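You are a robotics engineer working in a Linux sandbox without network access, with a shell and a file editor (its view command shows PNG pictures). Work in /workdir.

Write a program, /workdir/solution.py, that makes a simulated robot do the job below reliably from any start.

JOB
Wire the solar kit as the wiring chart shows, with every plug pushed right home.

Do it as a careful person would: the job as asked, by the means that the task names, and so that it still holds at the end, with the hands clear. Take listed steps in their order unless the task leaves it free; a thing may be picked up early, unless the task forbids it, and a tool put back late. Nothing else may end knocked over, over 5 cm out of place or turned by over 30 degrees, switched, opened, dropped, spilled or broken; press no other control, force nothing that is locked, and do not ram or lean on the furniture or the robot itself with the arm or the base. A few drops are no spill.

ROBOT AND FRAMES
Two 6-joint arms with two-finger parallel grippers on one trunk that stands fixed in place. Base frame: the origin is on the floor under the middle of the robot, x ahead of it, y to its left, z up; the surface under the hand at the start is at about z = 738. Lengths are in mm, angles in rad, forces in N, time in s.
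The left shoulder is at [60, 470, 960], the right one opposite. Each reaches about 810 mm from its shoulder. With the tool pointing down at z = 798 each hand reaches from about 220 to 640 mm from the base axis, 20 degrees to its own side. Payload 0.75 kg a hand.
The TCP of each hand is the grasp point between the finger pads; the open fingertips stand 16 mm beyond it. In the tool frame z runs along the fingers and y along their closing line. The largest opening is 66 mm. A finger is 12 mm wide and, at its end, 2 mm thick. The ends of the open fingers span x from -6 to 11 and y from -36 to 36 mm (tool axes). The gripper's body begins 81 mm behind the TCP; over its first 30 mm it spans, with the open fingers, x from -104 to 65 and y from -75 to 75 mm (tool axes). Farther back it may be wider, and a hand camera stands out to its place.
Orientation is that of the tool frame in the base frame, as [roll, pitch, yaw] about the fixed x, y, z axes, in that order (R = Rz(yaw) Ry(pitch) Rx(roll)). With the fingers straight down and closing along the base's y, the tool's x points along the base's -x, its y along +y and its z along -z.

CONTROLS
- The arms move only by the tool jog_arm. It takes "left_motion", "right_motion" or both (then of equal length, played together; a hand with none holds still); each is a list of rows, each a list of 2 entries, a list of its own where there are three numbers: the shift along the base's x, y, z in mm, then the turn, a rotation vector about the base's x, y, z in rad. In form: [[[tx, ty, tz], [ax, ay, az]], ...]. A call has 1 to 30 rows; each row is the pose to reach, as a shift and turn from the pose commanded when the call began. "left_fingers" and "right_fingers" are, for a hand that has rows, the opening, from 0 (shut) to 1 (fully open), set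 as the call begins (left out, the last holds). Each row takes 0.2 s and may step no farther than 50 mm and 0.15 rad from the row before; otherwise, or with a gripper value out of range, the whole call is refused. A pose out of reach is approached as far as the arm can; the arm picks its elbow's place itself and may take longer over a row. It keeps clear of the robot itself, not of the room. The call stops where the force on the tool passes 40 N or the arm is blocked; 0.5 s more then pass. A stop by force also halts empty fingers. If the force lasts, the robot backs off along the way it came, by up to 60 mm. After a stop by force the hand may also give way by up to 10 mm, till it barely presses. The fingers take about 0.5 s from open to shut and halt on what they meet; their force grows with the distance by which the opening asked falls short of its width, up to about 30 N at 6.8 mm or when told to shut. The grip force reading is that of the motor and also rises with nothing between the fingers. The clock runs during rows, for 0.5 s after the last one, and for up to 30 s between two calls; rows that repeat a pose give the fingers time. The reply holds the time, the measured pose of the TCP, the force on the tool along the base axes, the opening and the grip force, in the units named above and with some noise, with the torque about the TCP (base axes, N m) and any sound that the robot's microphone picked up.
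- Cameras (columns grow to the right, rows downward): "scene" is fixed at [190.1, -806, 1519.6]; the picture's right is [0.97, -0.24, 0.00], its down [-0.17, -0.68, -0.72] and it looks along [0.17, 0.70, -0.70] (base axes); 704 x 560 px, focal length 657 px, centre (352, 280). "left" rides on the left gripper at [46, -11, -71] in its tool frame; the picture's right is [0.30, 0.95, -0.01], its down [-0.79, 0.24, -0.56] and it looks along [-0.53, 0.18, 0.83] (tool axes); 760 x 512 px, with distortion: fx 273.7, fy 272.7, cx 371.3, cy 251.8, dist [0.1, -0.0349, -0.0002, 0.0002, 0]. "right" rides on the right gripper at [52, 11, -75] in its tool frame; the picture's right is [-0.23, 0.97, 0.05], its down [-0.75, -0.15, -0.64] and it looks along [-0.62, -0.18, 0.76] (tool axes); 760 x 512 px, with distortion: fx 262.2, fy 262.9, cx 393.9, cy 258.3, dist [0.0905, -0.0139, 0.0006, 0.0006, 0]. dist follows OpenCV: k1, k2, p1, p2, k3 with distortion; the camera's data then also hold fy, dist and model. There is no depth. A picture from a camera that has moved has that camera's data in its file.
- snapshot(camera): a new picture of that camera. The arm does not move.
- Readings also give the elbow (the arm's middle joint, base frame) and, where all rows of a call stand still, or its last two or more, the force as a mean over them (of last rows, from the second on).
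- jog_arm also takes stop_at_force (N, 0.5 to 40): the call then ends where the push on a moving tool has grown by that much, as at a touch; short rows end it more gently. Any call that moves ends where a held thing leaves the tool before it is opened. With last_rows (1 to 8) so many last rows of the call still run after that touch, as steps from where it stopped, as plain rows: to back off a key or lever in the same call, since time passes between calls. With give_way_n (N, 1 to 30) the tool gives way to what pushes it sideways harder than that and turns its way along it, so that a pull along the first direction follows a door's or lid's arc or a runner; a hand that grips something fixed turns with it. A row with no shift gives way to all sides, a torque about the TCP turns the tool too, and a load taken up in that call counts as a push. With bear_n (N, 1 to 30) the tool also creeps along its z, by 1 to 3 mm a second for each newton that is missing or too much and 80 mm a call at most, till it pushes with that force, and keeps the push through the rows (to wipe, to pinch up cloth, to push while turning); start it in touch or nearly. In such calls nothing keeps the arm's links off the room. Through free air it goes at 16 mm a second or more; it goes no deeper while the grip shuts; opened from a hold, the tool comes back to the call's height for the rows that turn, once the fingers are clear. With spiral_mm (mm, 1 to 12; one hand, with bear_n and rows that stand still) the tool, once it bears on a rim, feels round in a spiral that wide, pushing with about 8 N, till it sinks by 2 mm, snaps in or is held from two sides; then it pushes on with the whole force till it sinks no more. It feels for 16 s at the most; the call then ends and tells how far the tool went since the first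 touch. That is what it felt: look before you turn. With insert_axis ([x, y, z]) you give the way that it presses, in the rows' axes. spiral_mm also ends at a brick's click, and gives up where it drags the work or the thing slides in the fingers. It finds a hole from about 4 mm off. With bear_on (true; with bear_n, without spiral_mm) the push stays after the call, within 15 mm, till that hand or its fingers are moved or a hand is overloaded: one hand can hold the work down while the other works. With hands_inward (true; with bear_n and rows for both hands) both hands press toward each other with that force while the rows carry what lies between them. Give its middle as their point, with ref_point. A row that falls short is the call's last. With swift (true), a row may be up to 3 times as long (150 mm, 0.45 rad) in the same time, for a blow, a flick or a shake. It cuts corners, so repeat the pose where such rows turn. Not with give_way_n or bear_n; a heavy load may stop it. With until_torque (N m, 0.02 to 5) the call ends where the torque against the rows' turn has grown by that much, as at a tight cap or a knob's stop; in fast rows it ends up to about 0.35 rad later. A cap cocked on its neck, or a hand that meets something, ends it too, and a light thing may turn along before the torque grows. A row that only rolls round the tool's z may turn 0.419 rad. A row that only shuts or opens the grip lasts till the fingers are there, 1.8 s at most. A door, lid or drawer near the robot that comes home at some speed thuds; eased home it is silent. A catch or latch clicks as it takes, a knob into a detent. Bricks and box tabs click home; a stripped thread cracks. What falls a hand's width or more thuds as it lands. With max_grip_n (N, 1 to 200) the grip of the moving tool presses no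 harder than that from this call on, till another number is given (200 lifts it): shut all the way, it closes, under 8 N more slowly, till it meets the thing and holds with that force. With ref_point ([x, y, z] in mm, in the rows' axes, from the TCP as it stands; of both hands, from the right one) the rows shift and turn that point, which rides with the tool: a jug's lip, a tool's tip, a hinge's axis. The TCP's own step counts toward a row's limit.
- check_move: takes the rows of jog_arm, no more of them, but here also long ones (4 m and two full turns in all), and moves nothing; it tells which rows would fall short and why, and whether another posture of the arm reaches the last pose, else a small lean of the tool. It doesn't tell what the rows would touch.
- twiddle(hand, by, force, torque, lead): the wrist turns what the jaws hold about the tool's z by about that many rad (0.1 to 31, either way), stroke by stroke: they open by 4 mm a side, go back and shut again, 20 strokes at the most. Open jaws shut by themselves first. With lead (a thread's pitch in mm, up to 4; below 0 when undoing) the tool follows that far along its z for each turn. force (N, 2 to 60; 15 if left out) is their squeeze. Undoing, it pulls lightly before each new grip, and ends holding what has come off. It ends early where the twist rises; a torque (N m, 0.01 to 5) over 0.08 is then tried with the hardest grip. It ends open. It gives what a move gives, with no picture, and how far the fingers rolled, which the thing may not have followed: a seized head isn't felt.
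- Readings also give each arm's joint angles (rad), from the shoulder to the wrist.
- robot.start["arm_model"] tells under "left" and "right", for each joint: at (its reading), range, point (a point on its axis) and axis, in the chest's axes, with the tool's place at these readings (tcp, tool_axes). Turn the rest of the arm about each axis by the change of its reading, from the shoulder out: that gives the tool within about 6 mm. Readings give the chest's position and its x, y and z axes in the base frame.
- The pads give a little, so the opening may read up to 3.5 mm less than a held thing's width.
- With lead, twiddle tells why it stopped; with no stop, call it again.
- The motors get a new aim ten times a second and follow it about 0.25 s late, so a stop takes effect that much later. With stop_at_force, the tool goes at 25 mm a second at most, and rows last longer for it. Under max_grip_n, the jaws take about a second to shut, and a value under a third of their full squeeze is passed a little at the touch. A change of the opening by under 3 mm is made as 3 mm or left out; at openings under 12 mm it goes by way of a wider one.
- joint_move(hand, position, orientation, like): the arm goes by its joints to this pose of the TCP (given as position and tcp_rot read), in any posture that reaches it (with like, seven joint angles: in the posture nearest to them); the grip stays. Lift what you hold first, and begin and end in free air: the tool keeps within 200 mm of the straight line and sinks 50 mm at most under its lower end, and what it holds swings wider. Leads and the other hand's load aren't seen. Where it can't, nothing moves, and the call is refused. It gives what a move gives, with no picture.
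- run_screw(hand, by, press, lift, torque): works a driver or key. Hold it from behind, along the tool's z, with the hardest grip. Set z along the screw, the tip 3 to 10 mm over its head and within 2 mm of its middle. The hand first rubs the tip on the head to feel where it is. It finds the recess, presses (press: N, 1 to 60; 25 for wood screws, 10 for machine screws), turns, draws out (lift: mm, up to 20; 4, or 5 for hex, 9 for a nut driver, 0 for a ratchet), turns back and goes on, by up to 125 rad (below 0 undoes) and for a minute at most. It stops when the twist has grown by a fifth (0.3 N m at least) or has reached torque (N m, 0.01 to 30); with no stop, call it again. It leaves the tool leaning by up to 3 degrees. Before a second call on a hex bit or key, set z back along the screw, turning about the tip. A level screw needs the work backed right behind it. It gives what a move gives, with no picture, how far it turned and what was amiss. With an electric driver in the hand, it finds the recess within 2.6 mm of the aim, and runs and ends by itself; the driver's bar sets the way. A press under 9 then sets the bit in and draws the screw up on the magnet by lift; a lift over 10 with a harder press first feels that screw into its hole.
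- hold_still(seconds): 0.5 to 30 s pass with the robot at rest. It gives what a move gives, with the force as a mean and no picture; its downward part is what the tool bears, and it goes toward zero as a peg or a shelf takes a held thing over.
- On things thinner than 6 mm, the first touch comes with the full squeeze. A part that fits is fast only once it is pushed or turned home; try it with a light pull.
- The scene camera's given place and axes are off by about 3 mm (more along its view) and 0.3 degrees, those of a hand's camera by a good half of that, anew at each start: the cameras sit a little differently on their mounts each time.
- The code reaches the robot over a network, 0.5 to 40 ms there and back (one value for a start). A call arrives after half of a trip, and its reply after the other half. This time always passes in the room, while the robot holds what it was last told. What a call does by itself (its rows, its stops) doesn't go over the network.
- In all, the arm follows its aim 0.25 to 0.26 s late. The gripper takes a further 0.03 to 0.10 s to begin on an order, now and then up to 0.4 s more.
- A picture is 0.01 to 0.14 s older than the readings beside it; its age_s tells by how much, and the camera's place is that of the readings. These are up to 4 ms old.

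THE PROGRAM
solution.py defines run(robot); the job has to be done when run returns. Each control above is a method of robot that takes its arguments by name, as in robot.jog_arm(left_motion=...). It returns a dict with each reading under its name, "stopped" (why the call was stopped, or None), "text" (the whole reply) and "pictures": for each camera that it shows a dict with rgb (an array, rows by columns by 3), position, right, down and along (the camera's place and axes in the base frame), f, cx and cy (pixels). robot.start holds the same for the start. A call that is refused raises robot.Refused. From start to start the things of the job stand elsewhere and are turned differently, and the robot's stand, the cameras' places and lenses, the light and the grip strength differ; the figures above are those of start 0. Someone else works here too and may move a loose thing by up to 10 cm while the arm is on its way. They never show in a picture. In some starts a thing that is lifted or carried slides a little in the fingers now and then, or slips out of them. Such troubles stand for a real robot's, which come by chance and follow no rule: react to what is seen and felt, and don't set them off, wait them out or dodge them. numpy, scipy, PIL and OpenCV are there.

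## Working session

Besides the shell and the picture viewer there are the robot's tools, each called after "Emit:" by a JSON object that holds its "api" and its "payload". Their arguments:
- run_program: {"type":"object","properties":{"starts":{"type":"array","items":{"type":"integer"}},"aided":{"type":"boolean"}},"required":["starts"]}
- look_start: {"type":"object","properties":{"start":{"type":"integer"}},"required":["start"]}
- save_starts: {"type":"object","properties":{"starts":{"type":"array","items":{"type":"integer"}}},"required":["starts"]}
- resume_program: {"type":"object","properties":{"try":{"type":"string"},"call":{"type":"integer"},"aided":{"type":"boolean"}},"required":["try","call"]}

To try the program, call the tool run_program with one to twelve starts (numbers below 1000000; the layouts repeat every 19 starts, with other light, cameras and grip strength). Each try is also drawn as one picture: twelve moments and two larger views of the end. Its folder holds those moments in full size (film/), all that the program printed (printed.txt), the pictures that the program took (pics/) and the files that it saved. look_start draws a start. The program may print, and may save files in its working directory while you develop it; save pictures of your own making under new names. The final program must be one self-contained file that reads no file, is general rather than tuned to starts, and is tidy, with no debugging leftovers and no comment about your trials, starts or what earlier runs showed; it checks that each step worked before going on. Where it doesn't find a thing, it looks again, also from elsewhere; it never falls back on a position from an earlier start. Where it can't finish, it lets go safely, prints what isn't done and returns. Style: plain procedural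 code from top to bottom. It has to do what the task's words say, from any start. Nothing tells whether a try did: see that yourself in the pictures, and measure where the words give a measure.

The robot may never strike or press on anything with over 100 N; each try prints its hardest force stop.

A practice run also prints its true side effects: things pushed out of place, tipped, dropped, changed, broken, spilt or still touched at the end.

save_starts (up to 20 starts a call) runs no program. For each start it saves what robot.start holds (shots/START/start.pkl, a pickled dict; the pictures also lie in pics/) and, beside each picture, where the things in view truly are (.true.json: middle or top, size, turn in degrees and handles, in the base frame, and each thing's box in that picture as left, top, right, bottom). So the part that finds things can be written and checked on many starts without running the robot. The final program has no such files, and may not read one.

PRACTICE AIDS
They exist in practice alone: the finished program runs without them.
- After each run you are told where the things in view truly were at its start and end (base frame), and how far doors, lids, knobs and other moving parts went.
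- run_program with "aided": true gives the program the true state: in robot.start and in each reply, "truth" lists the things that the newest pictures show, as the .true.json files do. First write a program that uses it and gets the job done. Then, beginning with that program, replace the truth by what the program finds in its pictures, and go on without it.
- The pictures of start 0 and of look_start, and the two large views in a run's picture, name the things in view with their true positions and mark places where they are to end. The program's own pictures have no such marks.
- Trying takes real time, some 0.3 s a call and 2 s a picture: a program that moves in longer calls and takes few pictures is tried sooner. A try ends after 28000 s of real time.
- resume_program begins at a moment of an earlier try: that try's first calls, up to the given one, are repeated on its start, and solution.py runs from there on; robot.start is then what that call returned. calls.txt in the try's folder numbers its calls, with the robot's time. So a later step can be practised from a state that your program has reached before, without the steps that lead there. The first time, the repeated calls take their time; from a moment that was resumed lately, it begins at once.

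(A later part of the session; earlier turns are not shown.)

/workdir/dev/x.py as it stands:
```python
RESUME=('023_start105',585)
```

```bash
cd /workdir && ls && ls dev dev/parts && wc -l dev/parts/* && cat dev/mk.sh && cat dev/harness.py
```

```text
__pycache__
dev
pics
runs
shots
solution.py
start0
v
dev:
base0.py
c.py
c0.pkl
c1.pkl
e0.pkl
e1.pkl
ed.py
exp1.py
exp2.py
exp3.py
exp4.py
faces.pkl
fitk.py
free_008_start0.pkl
free_008_start10.pkl
free_008_start2.pkl
free_009_start1.pkl
free_009_start12.pkl
free_009_start3.pkl
go.py
go2.py
gt.pkl
gt2.pkl
harness.py
ih.py
kin.py
mk.sh
parts
parts_v1
parts_v2
picks.pkl
picks.py
reg.py
rp.py
rz.py
s.sh
sc.py
sfm.py
sfm2.txt
sfm9.txt
sfm_005_start0.pkl
sfm_005_start2.pkl
sfm_005_start9.pkl
st.py
sv.py
t1.py
t10.py
t11.py
t12.py
t13.py
t14.py
t15.py
t16.py
t17.py
t18.py
t19.py
t2.py
t20.py
t21.py
t22.py
t23.py
t24.py
t25.py
t26.py
t27.py
t28.py
t29.py
t3.py
t30.py
t31.py
t32.py
t33.py
t34.py
t35.py
t36.py
t37.py
t4.py
t5.py
t6.py
t7.py
t8.py
t9.py
top.py
util.py
x.py

dev/parts:
10_base.py
15_move.py
20_survey.py
30_plugs.py
40_plan.py
50_act.py
60_run.py
  144 dev/parts/10_base.py
  217 dev/parts/15_move.py
  244 dev/parts/20_survey.py
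  209 dev/parts/30_plugs.py
  182 dev/parts/40_plan.py
  282 dev/parts/50_act.py
  119 dev/parts/60_run.py
 1397 total
#!/bin/bash
cd /workdir; cat dev/parts/*.py $@ dev/harness.py > solution.py; python3 -m py_compile solution.py


# ---- development harness
import pickle as _pickle, traceback as _tb, copy as _copy
np.set_printoptions(precision=1, suppress=True, linewidth=200)
_run = run
_lines = []; _points = {}
_KEYS = ('error', 'work', 'camera', 'sockets', 'command', 'plugged', 'missed', 'push', 'holding', 'chance', 'extra')
def _fmt(v):
    if isinstance(v, np.ndarray) and v.shape == (4, 4): return '(%.0f %.0f %.0f°)' % (v[0, 3], v[1, 3], np.degrees(np.arctan2(v[1, 0], v[0, 0])))
    if isinstance(v, dict): return '{' + ' '.join(f'{k}:{_fmt(x)}' for k, x in v.items()) + '}'
    if isinstance(v, (list, tuple)): return '[' + ' '.join(map(_fmt, v)) + ']'
    if isinstance(v, (float, np.floating)): return '%.2f' % v
    if isinstance(v, np.ndarray): return '[' + ' '.join('%.1f' % x for x in v.ravel()) + ']'
    return str(v)
def dbg(*a):
    _lines.append('#%d t%.0f ' % (len(state['robot'].log) - 1, state['now']['time']) + ' '.join(map(_fmt, a)))
SNAP = True; _kept = []
def keep(*a):
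    _kept.append((len(state['robot'].log) - 1,) + a)
def checkpoint():
    _points[len(state['robot'].log) - 1] = _copy.deepcopy({k: v for k, v in state.items() if k not in ('robot', 'now')}); dbg('checkpoint')
class _Rec:
    def __init__(s, robot):
        s.r = robot; s.start = robot.start; s.Refused = robot.Refused; s.log = []; s.add('start', {}, robot.start)
    def add(s, n, a, r):
        d = dict(r); d['pictures'] = {c: {k: v for k, v in p.items() if k != 'rgb'} for c, p in r.get('pictures', {}).items()}
        s.log.append((n, a, d))
    def __getattr__(s, n):
        def f(**a):
            try: r = getattr(s.r, n)(**a)
            except s.Refused as e:
                s.log.append((n, a, str(e))); dbg('REFUSED', n, e); raise
            s.add(n, a, r)
            extra = [l for l in r['text'].split('\n') if not l.startswith(('left_', 'right_', 'chest', 'time', 'taken', 'stops so')) and 'joints allow' not in l]
            if extra and n != 'check_move': dbg('TEXT', extra)
            return r
        return f
_print = print
def print(*a):
    dbg('PRINT', *a); _print(*a)
def run(robot):
    rec = _Rec(robot)
    try:
        if 'RESUME' in globals():
            state.update(_pickle.load(open(f'/workdir/runs/{RESUME[0]}/points.pkl', 'rb'))[RESUME[1]]); state.update(robot=rec, now=rec.start); state.setdefault('tried', [])
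            globals().get('resumed', wire)()
        else: _run(rec)
    except Exception: print(_tb.format_exc())
    finally:
        _pickle.dump(rec.log, open('log.pkl', 'wb')); _pickle.dump(_points, open('points.pkl', 'wb'))
        _pickle.dump({k: v for k, v in state.items() if k not in ('robot', 'now')}, open('state.pkl', 'wb'))
        _pickle.dump(_kept, open('kept.pkl', 'wb'))
        open('dbg.txt', 'w').write('\n'.join(_lines) + '\n')
```

```bash
cd /workdir && cat dev/parts/10_base* dev/parts/15_move*
```

```text
"""Wires the solar kit: each lead goes from its socket on the charge unit to its device."""
import time

import cv2
import numpy as np
from scipy import ndimage, sparse
from scipy.optimize import least_squares
from scipy.sparse.csgraph import connected_components
from scipy.spatial.transform import Rotation

# The arms. An arm's error has 6 joint offsets, 3 link lengths, the mount's pose and the camera's pose.
SIDE = {'left': 1.0, 'right': -1.0}
OTHER = {'left': 'right', 'right': 'left'}
LINKS = np.array([305.85, 300.0, 199.7])
ELBOW_SET = 0.196
WRIST_TO_TOOL = np.array([[0, 0, 1.0], [0, 1, 0], [-1, 0, 0]])
JOINT_LOW = np.array([-2.9, -1.15, 0.55, -2.85, -1.65, -2.85])
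JOINT_HIGH = np.array([2.9, 1.19, 2.9, 2.85, 2.0, 2.85])
ERROR_SPREAD = np.r_[0.01, 0.015, 0.015, 0.05, 0.04, 0.05, [2.0] * 3, [0.008] * 3, [5.0] * 3, [0.004] * 3, [2.0] * 3]
NO_ERROR = np.zeros(len(ERROR_SPREAD))
STIFFNESS = np.array([90, 265, 210, 75, 180, 15]) * 1000.0
# Slices through the gripper, in tool axes: x from, x to, half of the width, z.
GRIPPER_SLICES = [(-2, 7, 16, 16), (-8, 17, 28, -15), (-14, 26, 42, -45), (-30, 40, 60, -78), (-35, 40, 75, -105),
                  (40, 72, 30, -78), (40, 78, 30, -105),
                  (-104, -35, 25, -81), (-104, -35, 25, -125), (-35, 35, 45, -150), (-35, 35, 45, -200)]
GRIPPER = np.array([(x, y, z) for low, high, half, z in GRIPPER_SLICES
                    for x in np.linspace(low, high, 4) for y in np.linspace(-half, half, 6)])
TILTS = (45, 40, 50, 35, 30, 20, 10, 0, -15, -30)
# Where along a plug the pads take it (its body, its boot or its cable), and how far they are turned against it.
BODY, BOOT, CABLE = -3.0, -23.0, -55.0
HOLDS = [(along, back + skew) for along in (BODY, BOOT) for back in (0, np.pi) for skew in (0, 0.4, -0.4)]
PARKING = (-215, 380, 270, 0, 3)
DECK_CORNER = (190.0, 852.0)

# The kit. Sockets are numbered from left to right: panel, lamp, SOLAR, LIGHT, FAN, USB, fan, radio.
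LEADS = {'yellow': (0, 2), 'white': (1, 3), 'red': (7, 5), 'blue': (6, 4)}
SOCKET_NAMES = ('panel', 'lamp', 'SOLAR', 'LIGHT', 'FAN', 'USB', 'fan', 'radio')
# Boxes round the devices: their socket, then x, y from the socket and z of the low and the high corner.
DEVICES = [(0, (0, -35, -9), (70, 35, 70)), (0, (10, -85, 100), (70, 85, 170)), (0, (60, -85, 105), (130, 85, 230)),
           (1, (0, -38, -9), (72, 38, 170)), (2, (0, -185, -9), (130, 35, 90)), (6, (0, -35, -9), (70, 35, 70)),
           (6, (18, -62, -9), (55, 62, 215)), (7, (0, -58, -9), (50, 58, 110)), (7, (25, -120, 100), (50, 58, 240)),
           (2, (130, -600, -9), (400, 450, 400))]
SOCKET_HEIGHT = 40.0
SOCKET_DEPTH = 10.0
PLUG_WIDTH = {'yellow': 13.0, 'white': 13.0, 'blue': 13.0, 'red': 18.0}
PLUG_HALF_HEIGHT = 5.7
THINNEST = 1.7
PIN_TIP = 25.0
LEAD_SPAN = 380.0
CELL = 1.5
# How far a plug is likely to be turned and shifted from a first guess, in its own axes.
ON_TABLE = (0, 0, 0.12, 2.5, 2, 0)
IN_HAND = (0.02, 0.08, 0.02, 1.3, 1, 1.5)
IN_SOCKET = (0, 0, 0.02, 3, 1, 0)

state = {}


# ---------------------------------------------------------------- geometry

def frame(rotation=None, place=(0, 0, 0)):
    out = np.eye(4)
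    if rotation is not None:
        out[:3, :3] = rotation
    out[:3, 3] = place
    return out


def shift(x=0.0, y=0.0, z=0.0):
    return frame(None, (x, y, z))


def turn(axis, angle):
    out = np.eye(4)
    i, j = {'x': (1, 2), 'y': (2, 0), 'z': (0, 1)}[axis]
    out[i, i] = out[j, j] = np.cos(angle)
    out[j, i] = np.sin(angle)
    out[i, j] = -out[j, i]
    return out


def nudge(six):
    return frame(cv2.Rodrigues(np.array(six[:3], float))[0], six[3:6])


def inverse(pose):
    return frame(pose[:3, :3].T, -pose[:3, :3].T @ pose[:3, 3])


def apply(pose, points):
    return np.asarray(points, float) @ pose[:3, :3].T + pose[:3, 3]


def gap(new, old):
    """The turn (a rotation vector) and the shift that lead from one pose to another."""
    return np.r_[Rotation.from_matrix(new[:3, :3] @ old[:3, :3].T).as_rotvec(), new[:3, 3] - old[:3, 3]]


def between(start, end, share):
    step = gap(end, start) * share
    return frame(Rotation.from_rotvec(step[:3]).as_matrix() @ start[:3, :3], start[:3, 3] + step[3:])


def length(vectors):
    return np.linalg.norm(vectors, axis=-1)


def unit(vectors):
    return vectors / np.maximum(length(vectors), 1e-9)[..., None]


def ramp(value, low, high):
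    return np.clip((value - low) / (high - low), 0, 1)


def shoulder(hand, error):
    return shift(60, 470 * SIDE[hand], 960) @ nudge(error[9:15])


def forward(hand, joints, error=NO_ERROR):
    q, s, links = joints + error[:6], -SIDE[hand], LINKS + error[6:9]
    return (shoulder(hand, error) @ turn('z', s * q[0]) @ turn('y', q[1] + ELBOW_SET) @ shift(z=links[0])
            @ turn('y', q[2] - ELBOW_SET - np.pi / 2) @ shift(links[1]) @ turn('x', s * q[3]) @ turn('y', q[4])
            @ turn('x', s * q[5]) @ shift(links[2]) @ frame(WRIST_TO_TOOL))


def backward(hand, pose, bend, error=NO_ERROR):
    """The joint angles for a tool pose, with the wrist bent down (1) or up (-1)."""
    s, (upper, fore, wrist) = -SIDE[hand], LINKS + error[6:9]
    local = inverse(shoulder(hand, error)) @ pose @ shift(z=-wrist)
    far = length(local[:3, 3])
    yaw, rise = np.arctan2(local[1, 3], local[0, 3]), np.arcsin(local[2, 3] / far)
    lean = np.pi / 2 - rise - ELBOW_SET - np.arccos(min((upper ** 2 + far ** 2 - fore ** 2) / (2 * upper * far), 1))
    dip = np.arccos(min((fore ** 2 + far ** 2 - upper ** 2) / (2 * fore * far), 1)) - rise
    w = (turn('y', -dip) @ turn('z', -yaw) @ local)[:3, :3] @ WRIST_TO_TOOL.T
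    return np.array([s * yaw, lean, dip + np.pi / 2 - lean, s * np.arctan2(bend * w[1, 0], -bend * w[2, 0]),
                     bend * np.arccos(np.clip(w[0, 0], -1, 1)), s * np.arctan2(bend * w[0, 1], bend * w[0, 2])]) - error[:6]


def tool_at(x, y, z, yaw, tilt):
    """A tool pose, with the fingers tilted forward from straight down; angles in degrees."""
    return shift(x, y, z) @ turn('z', np.radians(yaw)) @ turn('y', np.pi - np.radians(tilt))


# ---------------------------------------------------------------- moving

def joints_now(hand):
    return np.delete(state['now'][hand + '_joint angles'], 2)


def pose_read(hand):
    now = state['now']
    return frame(Rotation.from_euler('xyz', now[hand + '_tcp_rot']).as_matrix(), now[hand + '_position'])


def corrected(hand, joints, read, error):
    return forward(hand, joints, error) @ inverse(forward(hand, joints)) @ read


def pose_now(hand):
    """Where the tool truly is, in the work frame."""
    return state['work'] @ corrected(hand, joints_now(hand), pose_read(hand), state['error'][hand])


def pose_at(hand, joints):
    return state['work'] @ forward(hand, joints, state['error'][hand])


def joints_for(hand, pose, bend):
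    return backward(hand, inverse(state['work']) @ pose, bend, state['error'][hand])


def lag_band(joints):
    """How far the command has to lead a joint that falls and one that rises, for friction and weight."""
    load, dip = np.sin(joints[1] + ELBOW_SET), joints[1] + joints[2] - np.pi / 2
    rolling = np.cos(dip) * np.sin(joints[4]) * np.sin(joints[3])
    bending = np.sin(dip) * np.sin(joints[4]) - np.cos(dip) * np.cos(joints[4]) * np.cos(joints[3])
    weight = np.array([0, -7.2 - 19.5 * load, -2 - 8.5 * np.cos(dip), 2 + 11 * rolling, 1 + 7.5 * bending, 0])
    friction = np.array([4.8, 5.2 + 10.5 * load, 6.8, 2.5, 2, 3.5])
    return (weight - friction) / 1000, (weight + friction) / 1000


def slopes(hand, joints, point=(0, 0, 0)):
    """How the tool turns, and how a point of it shifts, with each joint."""
    poses = [pose_at(hand, joints + tiny) @ shift(*point) for tiny in 1e-5 * np.eye(7, 6, -1)]
    return np.array([gap(pose, poses[0]) for pose in poses[1:]]).T * 1e5


def joints_near(hand, joints, pose):
    """The joint angles for a pose close by. With a straight wrist the tool's turn gives way, and not its place."""
    weights = np.array([100, 100, 100, 1, 1, 1])
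    slope = slopes(hand, joints) * weights[:, None]
    for _ in range(3):
        joints = joints + np.linalg.solve(slope.T @ slope + 50 * np.eye(6), slope.T @ (gap(pose, pose_at(hand, joints)) * weights))
    return joints


def note_move(hand, aim, reply):
    """Keeps the readings, the commanded joint angles and the sounds of a move. A move that was stopped ends the step."""
    state['now'] = reply
    short = 'out of reach' in reply['text'] and abs(aim - joints_now(hand)).max() > 0.08
    state['aim'][hand] = joints_now(hand) if reply['stopped'] or short else aim
    state['heard'] |= {sound for sound in ('snap', 'pop') if sound in reply['text']}
    if reply['stopped']:
        state['push'] = 0
        raise RuntimeError(reply['stopped'])


def send(hand, aims, width=None):
    """Plays a list of commanded joint angles as rows."""
    steps = [gap(forward(hand, aim), forward(hand, state['aim'][hand])) for aim in aims]
    arguments = {hand + '_motion': [[step[3:].tolist(), step[:3].tolist()] for step in steps]}
    if width is not None:
        arguments[hand + '_fingers'] = width / 66
    note_move(hand, aims[-1], state['robot'].jog_arm(**arguments))


def set_fingers(hand, width):
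    send(hand, [state['aim'][hand]] * 2, width)


def swing(hand, joints):
    """Goes to these joint angles in one move."""
    aim = joints + np.mean(lag_band(joints), 0)
    pose = forward(hand, aim)
    note_move(hand, aim, state['robot'].joint_move(hand=hand, position=pose[:3, 3].tolist(), like=np.insert(aim, 2, 0).tolist(),
                                                   orientation=Rotation.from_matrix(pose[:3, :3]).as_euler('xyz').tolist()))


def trace(hand, poses, width=None, push=0.0, point=(0, 0, 0)):
    """Takes the tool through these poses, one a row, with the command leading each joint by its lag.

    With a push, the given point of the tool comes to bear toward the sockets with that many newtons."""
    joints = joints_now(hand)
    slack = inverse(pose_now(hand)) @ pose_at(hand, joints)
    per_newton = slopes(hand, joints, point)[3] / STIFFNESS
    lead, aims = state['aim'][hand] - joints - state['push'] * per_newton, []
    for pose, force in zip(poses, np.linspace(state['push'], push, len(poses) + 1)[1:]):
        before, joints = joints, joints_near(hand, joints, pose @ slack)
        lead = np.clip(lead + 30 * (joints - before), *lag_band(joints))
        aims.append(joints + lead + force * per_newton)
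    state['push'] = push
    send(hand, aims, width)


def glide(hand, target, speed=120.0, width=None, push=0.0, point=(0, 0, 0)):
    """Moves the tool along a straight line, easing in and out."""
    start = pose_now(hand)
    step = gap(target, start)
    rows = int(min(30, 1 + np.ceil(max(length(step[3:]) / speed, length(step[:3]) / 0.36, abs(push - state['push']) / 25) / 0.2)))
    trace(hand, [between(start, target, share) for share in (1 - np.cos(np.pi * np.arange(1, rows + 1) / rows)) / 2], width, push, point)


def clearance(points):
    """How far these points stay from the robot's deck, the devices and the plugs that are in."""
    deck = length(np.maximum(apply(inverse(state['work']), points)[:, ::2] - DECK_CORNER, 0)).min()
    if 'sockets' not in state:
        return deck
    boxes = DEVICES + [(socket, (-45, -9, 32), (0, 9, 48)) for socket in state['plugged']]
    corners = np.array([np.add((low, high), (0, state['sockets'][socket, 1], 0)) for socket, low, high in boxes])
    return min(deck, length(np.maximum(np.maximum(corners[:, 0] - points[:, None], points[:, None] - corners[:, 1]), 0)).min())


def within_reach(joints):
    return (joints > JOINT_LOW).all() and (joints < JOINT_HIGH).all()


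def posture(hand, start, end):
    """The joint angles at one pose from which the tool can glide to another, or None."""
    poses, ways = (start, between(start, end, 0.5), end), []
    for bend in (1, -1):
        way = np.array([joints_for(hand, pose, bend) for pose in poses])
        wrist = np.minimum(bend * way[:, 4], bend * (way[:, 4] + state['error'][hand][4]))
        if within_reach(way) and wrist.min() > 0.17 and abs(np.diff(way, axis=0)).max() < 0.5:
            ways.append(way[0])
    if ways and all(clearance(apply(pose, GRIPPER)) > 5 for pose in poses):
        return min(ways, key=lambda joints: abs(joints[3]))
    return None


def follow(hand, way):
    """Runs through a list of joint angles as fast as the rows allow."""
    poses = [forward(hand, joints) for joints in way]
    steps = np.array([gap(new, old) for old, new in zip(poses, poses[1:])])
    effort = np.cumsum(np.r_[0, np.max([length(steps[:, 3:]) / 42, length(steps[:, :3]) / 0.13, abs(np.diff(way[:, 3])) / 0.16], 0)])
    rows = np.arange(1, int(effort[-1]) + 4)
    pace = np.minimum(np.minimum(rows, rows[::-1]), 3)
    way = np.array([np.interp(np.cumsum(pace) * effort[-1] / pace.sum(), effort, joint) for joint in way.T]).T
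    for first in range(0, len(way), 30):
        send(hand, [joints + np.mean(lag_band(joints), 0) for joints in way[first:first + 30]])
        if abs(joints_now(hand) - way[:first + 30][-1]).max() > 0.3:
            break
    reached = forward(hand, joints_now(hand) + np.mean(lag_band(joints_now(hand)), 0))
    if length(gap(reached, forward(hand, state['aim'][hand]))[3:]) > 20:
        raise RuntimeError('the hand is held back')


def free_way(hand, start, goal):
    """A list of joint angles that keeps clear of things, and whether it is straight. A plug goes in an arc over the leads."""
    def room(joints):
        points = apply(pose_at(hand, joints), GRIPPER)
        return np.array([clearance(points), points[:, 2].min()])

    ends = np.array([room(start), room(goal)])
    needed = np.minimum(ends.min(0) - (2, 10), (30, 90))
    height = min(220, 50 + 0.6 * length(gap(pose_at(hand, goal), pose_at(hand, start))[3:5]))
    lift = state['holding'] * max(0, height - ends[:, 1].mean())
    arc = np.linalg.pinv(slopes(hand, (start + goal) / 2)[3:]) @ (0, 0, lift)
    angles = np.linspace(0, np.pi, 40)[:, None]
    for spread in np.linspace(0, 0.8, 300):
        way = start + (goal - start) * (1 - np.cos(angles)) / 2 + (arc + spread * state['chance'].normal(size=6)) * np.sin(angles)
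        # The forearm can only be made to roll while the wrist is bent.
        share = np.cumsum(np.sin(angles[:, 0]) * (1e-3 + ramp(abs(way[:, 4]), 0.12, 0.4)))
        change = start[3] + (goal[3] - start[3]) * share / share[-1] - way[:, 3]
        way = np.clip(way + np.outer(change, (0, 0, 0, 1, 0, -1)), JOINT_LOW - 0.03, JOINT_HIGH + 0.03)
        if all((room(joints) >= needed).all() for joints in np.roll(way, 20, 0)):
            return way, not spread and not state['holding']
    raise RuntimeError('no free way')


def travel(hand, goal):
    """Goes to these joint angles through free air."""
    if goal is None:
        raise RuntimeError('out of reach')
    for slack in (0.03, 0.12, 0.12):
        if abs(goal - joints_now(hand)).max() < slack:
            return
        way, straight = free_way(hand, joints_now(hand), goal)
        if slack > 0.1: dbg('AGAIN', (goal - joints_now(hand)) * 57)
        try:
            if straight:
                return swing(hand, goal)
        except state['robot'].Refused:
            pass
        follow(hand, way)
    if abs(goal - joints_now(hand)).max() > 0.12:
        raise RuntimeError('the arm did not get there')


def try_travel(hand, pose, bend=1):
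    """Goes to this pose if the hand can, and tells whether it got there."""
    joints = joints_for(hand, pose, bend)
    try:
        travel(hand, joints if within_reach(joints) else None)
    except (RuntimeError, state['robot'].Refused):
        return False
    return True


def station(hand, x, y, z, yaw, tilt):
    """A tool pose with y counted from the robot's middle, and y and yaw toward the hand's own side."""
    return tool_at(x, apply(state['work'], (300, 0, 738))[1] + SIDE[hand] * y, z, SIDE[hand] * yaw, tilt)


def park(hand):
    try_travel(hand, station(hand, *PARKING))


def busy_hand():
    return max(SIDE, key=lambda hand: length(gap(pose_now(hand), station(hand, *PARKING))[3:]))
```

```bash
cd /workdir && echo "RESUME=('026_start126',483)" > dev/x.py; dev/mk.sh dev/x.py; cat dev/parts/20_survey.py
```

```text
# ---------------------------------------------------------------- pictures

def camera_read(picture):
    axes = np.array([picture['right'], picture['down'], picture['along']]).T
    return frame(Rotation.from_matrix(axes).as_matrix(), picture['position'])


def look(hand):
    """A picture from a hand's camera, taken once the arm has come to rest."""
    time.sleep(0.25)
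    picture = state['robot'].snapshot(camera=hand)['pictures'][hand]
    view = {'hand': hand, 'rgb': np.ascontiguousarray(picture['rgb']), 'joints': joints_now(hand),
            'read': camera_read(picture) @ inverse(state['camera'][hand]), 'width': state['now'][hand + '_width'],
            'focal': np.array([picture['f'], picture.get('fy', picture['f'])]),
            'centre': np.array([picture['cx'], picture['cy']]) - 0.5,
            'dist': np.array(picture.get('dist', np.zeros(5)), float)}
    place_view(view)
    return view


def place_view(view):
    hand = view['hand']
    error = state['error'][hand]
    view['tool'] = state['work'] @ corrected(hand, view['joints'], view['read'], error)
    view['pose'] = view['tool'] @ state['camera'][hand] @ nudge(error[15:])


def project(view, points):
    """The pixels of points in the work frame; those behind or far beside the camera land outside the picture."""
    local = apply(inverse(view['pose']), points)
    depth = np.maximum(local[..., 2], np.maximum(length(local[..., :2]) / 1.9, 1e-6))
    x, y = local[..., 0] / depth, local[..., 1] / depth
    k1, k2, p1, p2, k3 = view['dist']
    r = x * x + y * y
    bulge = (1 + r * (k1 + r * (k2 + r * k3))) * np.where(depth > local[..., 2], 3, 1)
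    flat = np.stack([x * bulge + 2 * p1 * x * y + p2 * (r + 2 * x * x), y * bulge + p1 * (r + 2 * y * y) + 2 * p2 * x * y], -1)
    return flat * view['focal'] + view['centre']


def undistort(view, pixels):
    flat = ((np.reshape(pixels, (-1, 2)) - view['centre']) / view['focal'])[:, None]
    if not len(flat):
        return np.zeros((0, 2))
    return cv2.undistortPointsIter(flat, np.eye(3), view['dist'], None, None, (3, 30, 1e-7))[:, 0]


def sight_lines(view, pixels):
    flat = undistort(view, pixels)
    return unit(np.c_[flat, np.ones(len(flat))]) @ view['pose'][:3, :3].T


def crossing(eyes, lines):
    """The point nearest to some lines of sight, and how well they fix it."""
    across = np.eye(3) - lines[:, :, None] * lines[:, None]
    total = across.sum(0)
    return np.linalg.solve(total + 1e-9 * np.eye(3), np.einsum('nij,nj->i', across, eyes)), np.linalg.eigvalsh(total)[0]


# ---------------------------------------------------------------- calibrating the arms

def link_features(views):
    """Matches features between all pictures. Gives the picture, the place and the track of each sighting."""
    for i, a in enumerate(views):
        if 'links' in a:
            continue
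        grey = cv2.cvtColor(a['rgb'], cv2.COLOR_RGB2GRAY)
        keys, marks = cv2.SIFT_create(2000, contrastThreshold=0.012).detectAndCompute(grey, None)
        a['pixels'] = np.array([key.pt for key in keys]) - 0.25
        a['flat'] = undistort(a, a['pixels'])
        a['marks'] = np.sqrt(marks / marks.sum(1, keepdims=True))
        a['links'] = []
        for j, b in enumerate(views[:i]):
            likeness = a['marks'] @ b['marks'].T
            best, closest = likeness.argmax(1), likeness.max(1)
            mutual = closest >= likeness.max(0)[best]
            likeness[np.arange(len(best)), best] = 0
            mine = np.flatnonzero(mutual & (1 - closest < 0.6 * (1 - likeness.max(1))) & (length(a['pixels'] - b['pixels'][best]) > 4))
            if len(mine) >= 15:
                _, fits = cv2.findEssentialMat(a['flat'][mine], b['flat'][best[mine]], np.eye(3), cv2.RANSAC, 0.99, 0.004, 40)
                if fits is not None and fits.sum() >= 15:
                    mine = mine[fits.ravel() > 0]
                    a['links'].append((j, mine, best[mine]))
    first = np.cumsum([0] + [len(view['flat']) for view in views])
    ends = np.hstack([[first[i] + mine, first[j] + theirs] for i, a in enumerate(views) for j, mine, theirs in a['links']])
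    _, track = connected_components(sparse.coo_matrix((np.ones(ends.shape[1]), ends), (first[-1],) * 2), False)
    keep = np.bincount(track)[track] >= 3
    owner = np.repeat(np.arange(len(views)), np.diff(first))
    return owner[keep], np.vstack([view['flat'] for view in views])[keep], track[keep]


def triangulate(poses, owner, flat, track):
    """Gives the points of the sound tracks, and for each sighting the number of its point or -1."""
    lines = np.einsum('nij,nj->ni', poses[owner, :3, :3], unit(np.c_[flat, np.ones(len(flat))]))
    eyes = poses[owner, :3, 3]
    points, number = [], np.full(len(track), -1)
    for name in np.unique(track):
        mine = np.flatnonzero(track == name)
        point, firmness = crossing(eyes[mine], lines[mine])
        far = length(point - eyes[mine])
        if (firmness > 0.015 and 40 < far.min() and far.max() < 2000 and len(set(owner[mine])) == len(mine)
                and length(unit(point - eyes[mine]) - lines[mine]).max() < 0.15):
            number[mine] = len(points)
            points.append(point)
    return np.array(points), number


def calibrate(views):
    """Fits both arms' errors so that all pictures agree (a bundle adjustment). Gives the points seen."""
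    def camera_pose(view, error):
        return corrected(view['hand'], view['joints'], view['read'], error) @ state['camera'][view['hand']] @ nudge(error[15:])

    def all_poses():
        poses = np.array([camera_pose(view, errors[arm]) for view, arm in zip(views, arms)])
        poses[:, :3, :3] = Rotation.from_rotvec(rests[:, :3]).as_matrix() @ poses[:, :3, :3]
        poses[:, :3, 3] += rests[:, 3:]
        return poses

    def blocks(values, columns, count):
        shape = (values.shape[1] * len(values), values.shape[2] * count)
        return sparse.bsr_matrix((values, columns, np.arange(len(values) + 1)), shape=shape).tocsr()

    size = len(ERROR_SPREAD)
    arms = [list(SIDE).index(view['hand']) for view in views]
    unknown = np.r_[state['error']['left'], state['error']['right'], np.zeros(6 * len(views))]
    errors, rests = unknown[:2 * size].reshape(2, size), unknown[2 * size:].reshape(-1, 6)
    prior = (0.5 / np.r_[ERROR_SPREAD, ERROR_SPREAD, ([0.0012] * 3 + [0.3] * 3) * len(views)]) ** 2
    owner, flat, track = link_features(views)
    points, number = triangulate(all_poses(), owner, flat, track)
    owner, flat, number = owner[number >= 0], flat[number >= 0], number[number >= 0]
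    focal = np.array([view['focal'][0] for view in views])[owner, None]
    chain = np.c_[np.zeros((6 * len(views), 2 * size)), np.eye(6 * len(views))]
    for step in range(24):
        if step % 8 == 0:
            for i, (view, arm) in enumerate(zip(views, arms)):
                here = camera_pose(view, errors[arm])
                slopes = [gap(camera_pose(view, errors[arm] + tiny), here) for tiny in 1e-5 * np.eye(size)]
                chain[6 * i:6 * i + 6, arm * size:(arm + 1) * size] = 1e5 * np.array(slopes).T
        poses = all_poses()[owner]
        offset = points[number] - poses[:, :3, 3]
        local = np.einsum('nji,nj->ni', poses[:, :3, :3], offset)
        depth = np.maximum(local[:, 2:], 20)
        miss = (local[:, :2] / depth - flat) * focal
        weight = (1 + (length(miss) / max(0.7, 20 * 0.7 ** step)) ** 2)[:, None] ** -0.5
        axes = poses[:, :3, :3].transpose(0, 2, 1)
        slope = (axes[:, :2] - (local[:, :2] / depth)[:, :, None] * axes[:, 2:]) * (weight * focal / depth)[:, :, None]
        by_pose = blocks(np.concatenate([np.cross(slope, offset[:, None]), -slope], 2), owner, len(views))
        by_point = blocks(slope, number, len(points))
        firmness = np.tile(1e-5 * np.eye(3), (len(points), 1, 1))
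        np.add.at(firmness, number, slope.transpose(0, 2, 1) @ slope)
        slack = blocks(np.linalg.inv(firmness), np.arange(len(points)), len(points))
        coupling, rest = by_pose.T @ by_point, (miss * weight).ravel()
        normal = chain.T @ (by_pose.T @ by_pose - coupling @ slack @ coupling.T).toarray() @ chain + np.diag(prior)
        pull = chain.T @ (by_pose.T @ rest - coupling @ (slack @ (by_point.T @ rest))) + prior * unknown
        change = -np.linalg.solve(normal, pull)
        unknown += change
        points -= (slack @ (by_point.T @ rest + coupling.T @ (chain @ change))).reshape(-1, 3)
    state['error'] = {hand: errors[arm].copy() for arm, hand in enumerate(SIDE)}
    for view in views:
        place_view(view)
    sound = np.bincount(number, length(miss) < 1) >= np.maximum(3, 0.75 * np.bincount(number))
    return apply(state['work'], points[sound])


# ---------------------------------------------------------------- finding the table and the sockets

def find_rings(view):
    """The pixels of the pale rings with a dark middle that mark the sockets."""
    grey = cv2.resize(view['rgb'].min(2), None, fx=3, fy=3, interpolation=cv2.INTER_CUBIC)
    grey = cv2.GaussianBlur(grey, (0, 0), 1.2)
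    hits = []
    for level in np.geomspace(30, 240, 26):
        outlines, family = cv2.findContours((grey > level).astype(np.uint8), cv2.RETR_CCOMP, cv2.CHAIN_APPROX_NONE)
        for outline, (_, _, child, parent) in zip(outlines, family[0] if outlines else []):
            if parent >= 0 or child < 0 or family[0][child][0] >= 0 or not 50 < len(outline) < 900:
                continue
            ring, hole = cv2.moments(outline), cv2.moments(outlines[child])
            if 0.07 * ring['m00'] < hole['m00'] < 0.4 * ring['m00'] and ring['m00'] > 0.93 * cv2.contourArea(cv2.convexHull(outline)):
                middle, inner = (np.array([m['m10'], m['m01']]) / m['m00'] for m in (ring, hole))
                if length(middle - inner) < 0.06 * ring['m00'] ** 0.5:
                    hits.append(np.r_[(middle - 1) / 3, ring['m00'] / 9])
    hits, rings = np.reshape(hits, (-1, 3)), []
    while len(hits):
        same = length(hits[:, :2] - hits[0, :2]) < 2.5
        if same.sum() >= 2:
            rings.append(np.median(hits[same], 0))
        hits = hits[~same]
    return np.reshape(rings, (-1, 3))


def level_on_table(points, views):
    """Moves the work frame so that the table's top is at z = 0."""
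    base = apply(inverse(state['work']), points)
    points = points[(abs(points[:, 2]) < 40) & (base[:, 0] > 220) & (base[:, 0] < 800) & (abs(base[:, 1]) < 750)]
    terms = np.c_[points[:, :2], np.ones(len(points))]
    plane = np.array([0, 0, max(points[:, 2], key=lambda z: np.sum(abs(points[:, 2] - z) < 3))])
    for spread in (4, 3, 2, 2, 1.5, 1.5, 1, 1, 1):
        weight = 1 / (1 + ((terms @ plane - points[:, 2]) / spread) ** 2)
        plane = np.linalg.lstsq(terms * weight[:, None], points[:, 2] * weight, rcond=None)[0]
    move_work_frame(nudge([plane[1], -plane[0], 0, 0, 0, plane[2]]), views)


def move_work_frame(new, views):
    state['work'] = inverse(new) @ state['work']
    for view in views:
        place_view(view)


def find_sockets(views):
    """The rings that several pictures show in one row above the table, from left to right."""
    for view in views:
        if 'rings' not in view:
            view['rings'] = find_rings(view)
    eyes = np.array([view['pose'][:3, 3] for view in views for _ in view['rings']]).reshape(-1, 3)
    lines = np.vstack([sight_lines(view, view['rings'][:, :2]) for view in views])
    found = []
    for i, j in zip(*np.triu_indices(len(eyes), 1)):
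        point, firmness = crossing(eyes[[i, j]], lines[[i, j]])
        if firmness > 0.01 and abs(point[2] - SOCKET_HEIGHT) < 8:
            agree = length(np.cross(point - eyes, lines)) < 1.0 + 0.003 * length(point - eyes)
            if agree[i] and agree[j]:
                found.append((agree.sum(), crossing(eyes[agree], lines[agree])[0], agree))
    points, used = [], np.zeros(len(eyes), bool)
    for _, point, agree in sorted(found, key=lambda item: -item[0]):
        if (agree & ~used).sum() >= 2 and all(length(point - other) > 25 for other in points):
            points.append(point)
            used |= agree
    points = np.reshape(points, (-1, 3))
    rows = [points[length(np.cross(points - a, unit(b - a))) < 6] for i, a in enumerate(points) for b in points[:i]]
    row = max(rows, key=len, default=points)
    return row[np.argsort(-row[:, 1])]


def update_map(views):
    """Calibrates, and lays the work frame on the table with its y along the sockets and its x into them."""
    level_on_table(calibrate(views), views)
    row = find_sockets(views)
    if len(row) >= 3:
        slope, start = np.polyfit(row[:, 1], row[:, 0], 1)
        new = shift(start) @ turn('z', -np.arctan(slope))
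        move_work_frame(new, views)
        row = apply(inverse(new), row)
    return row
```

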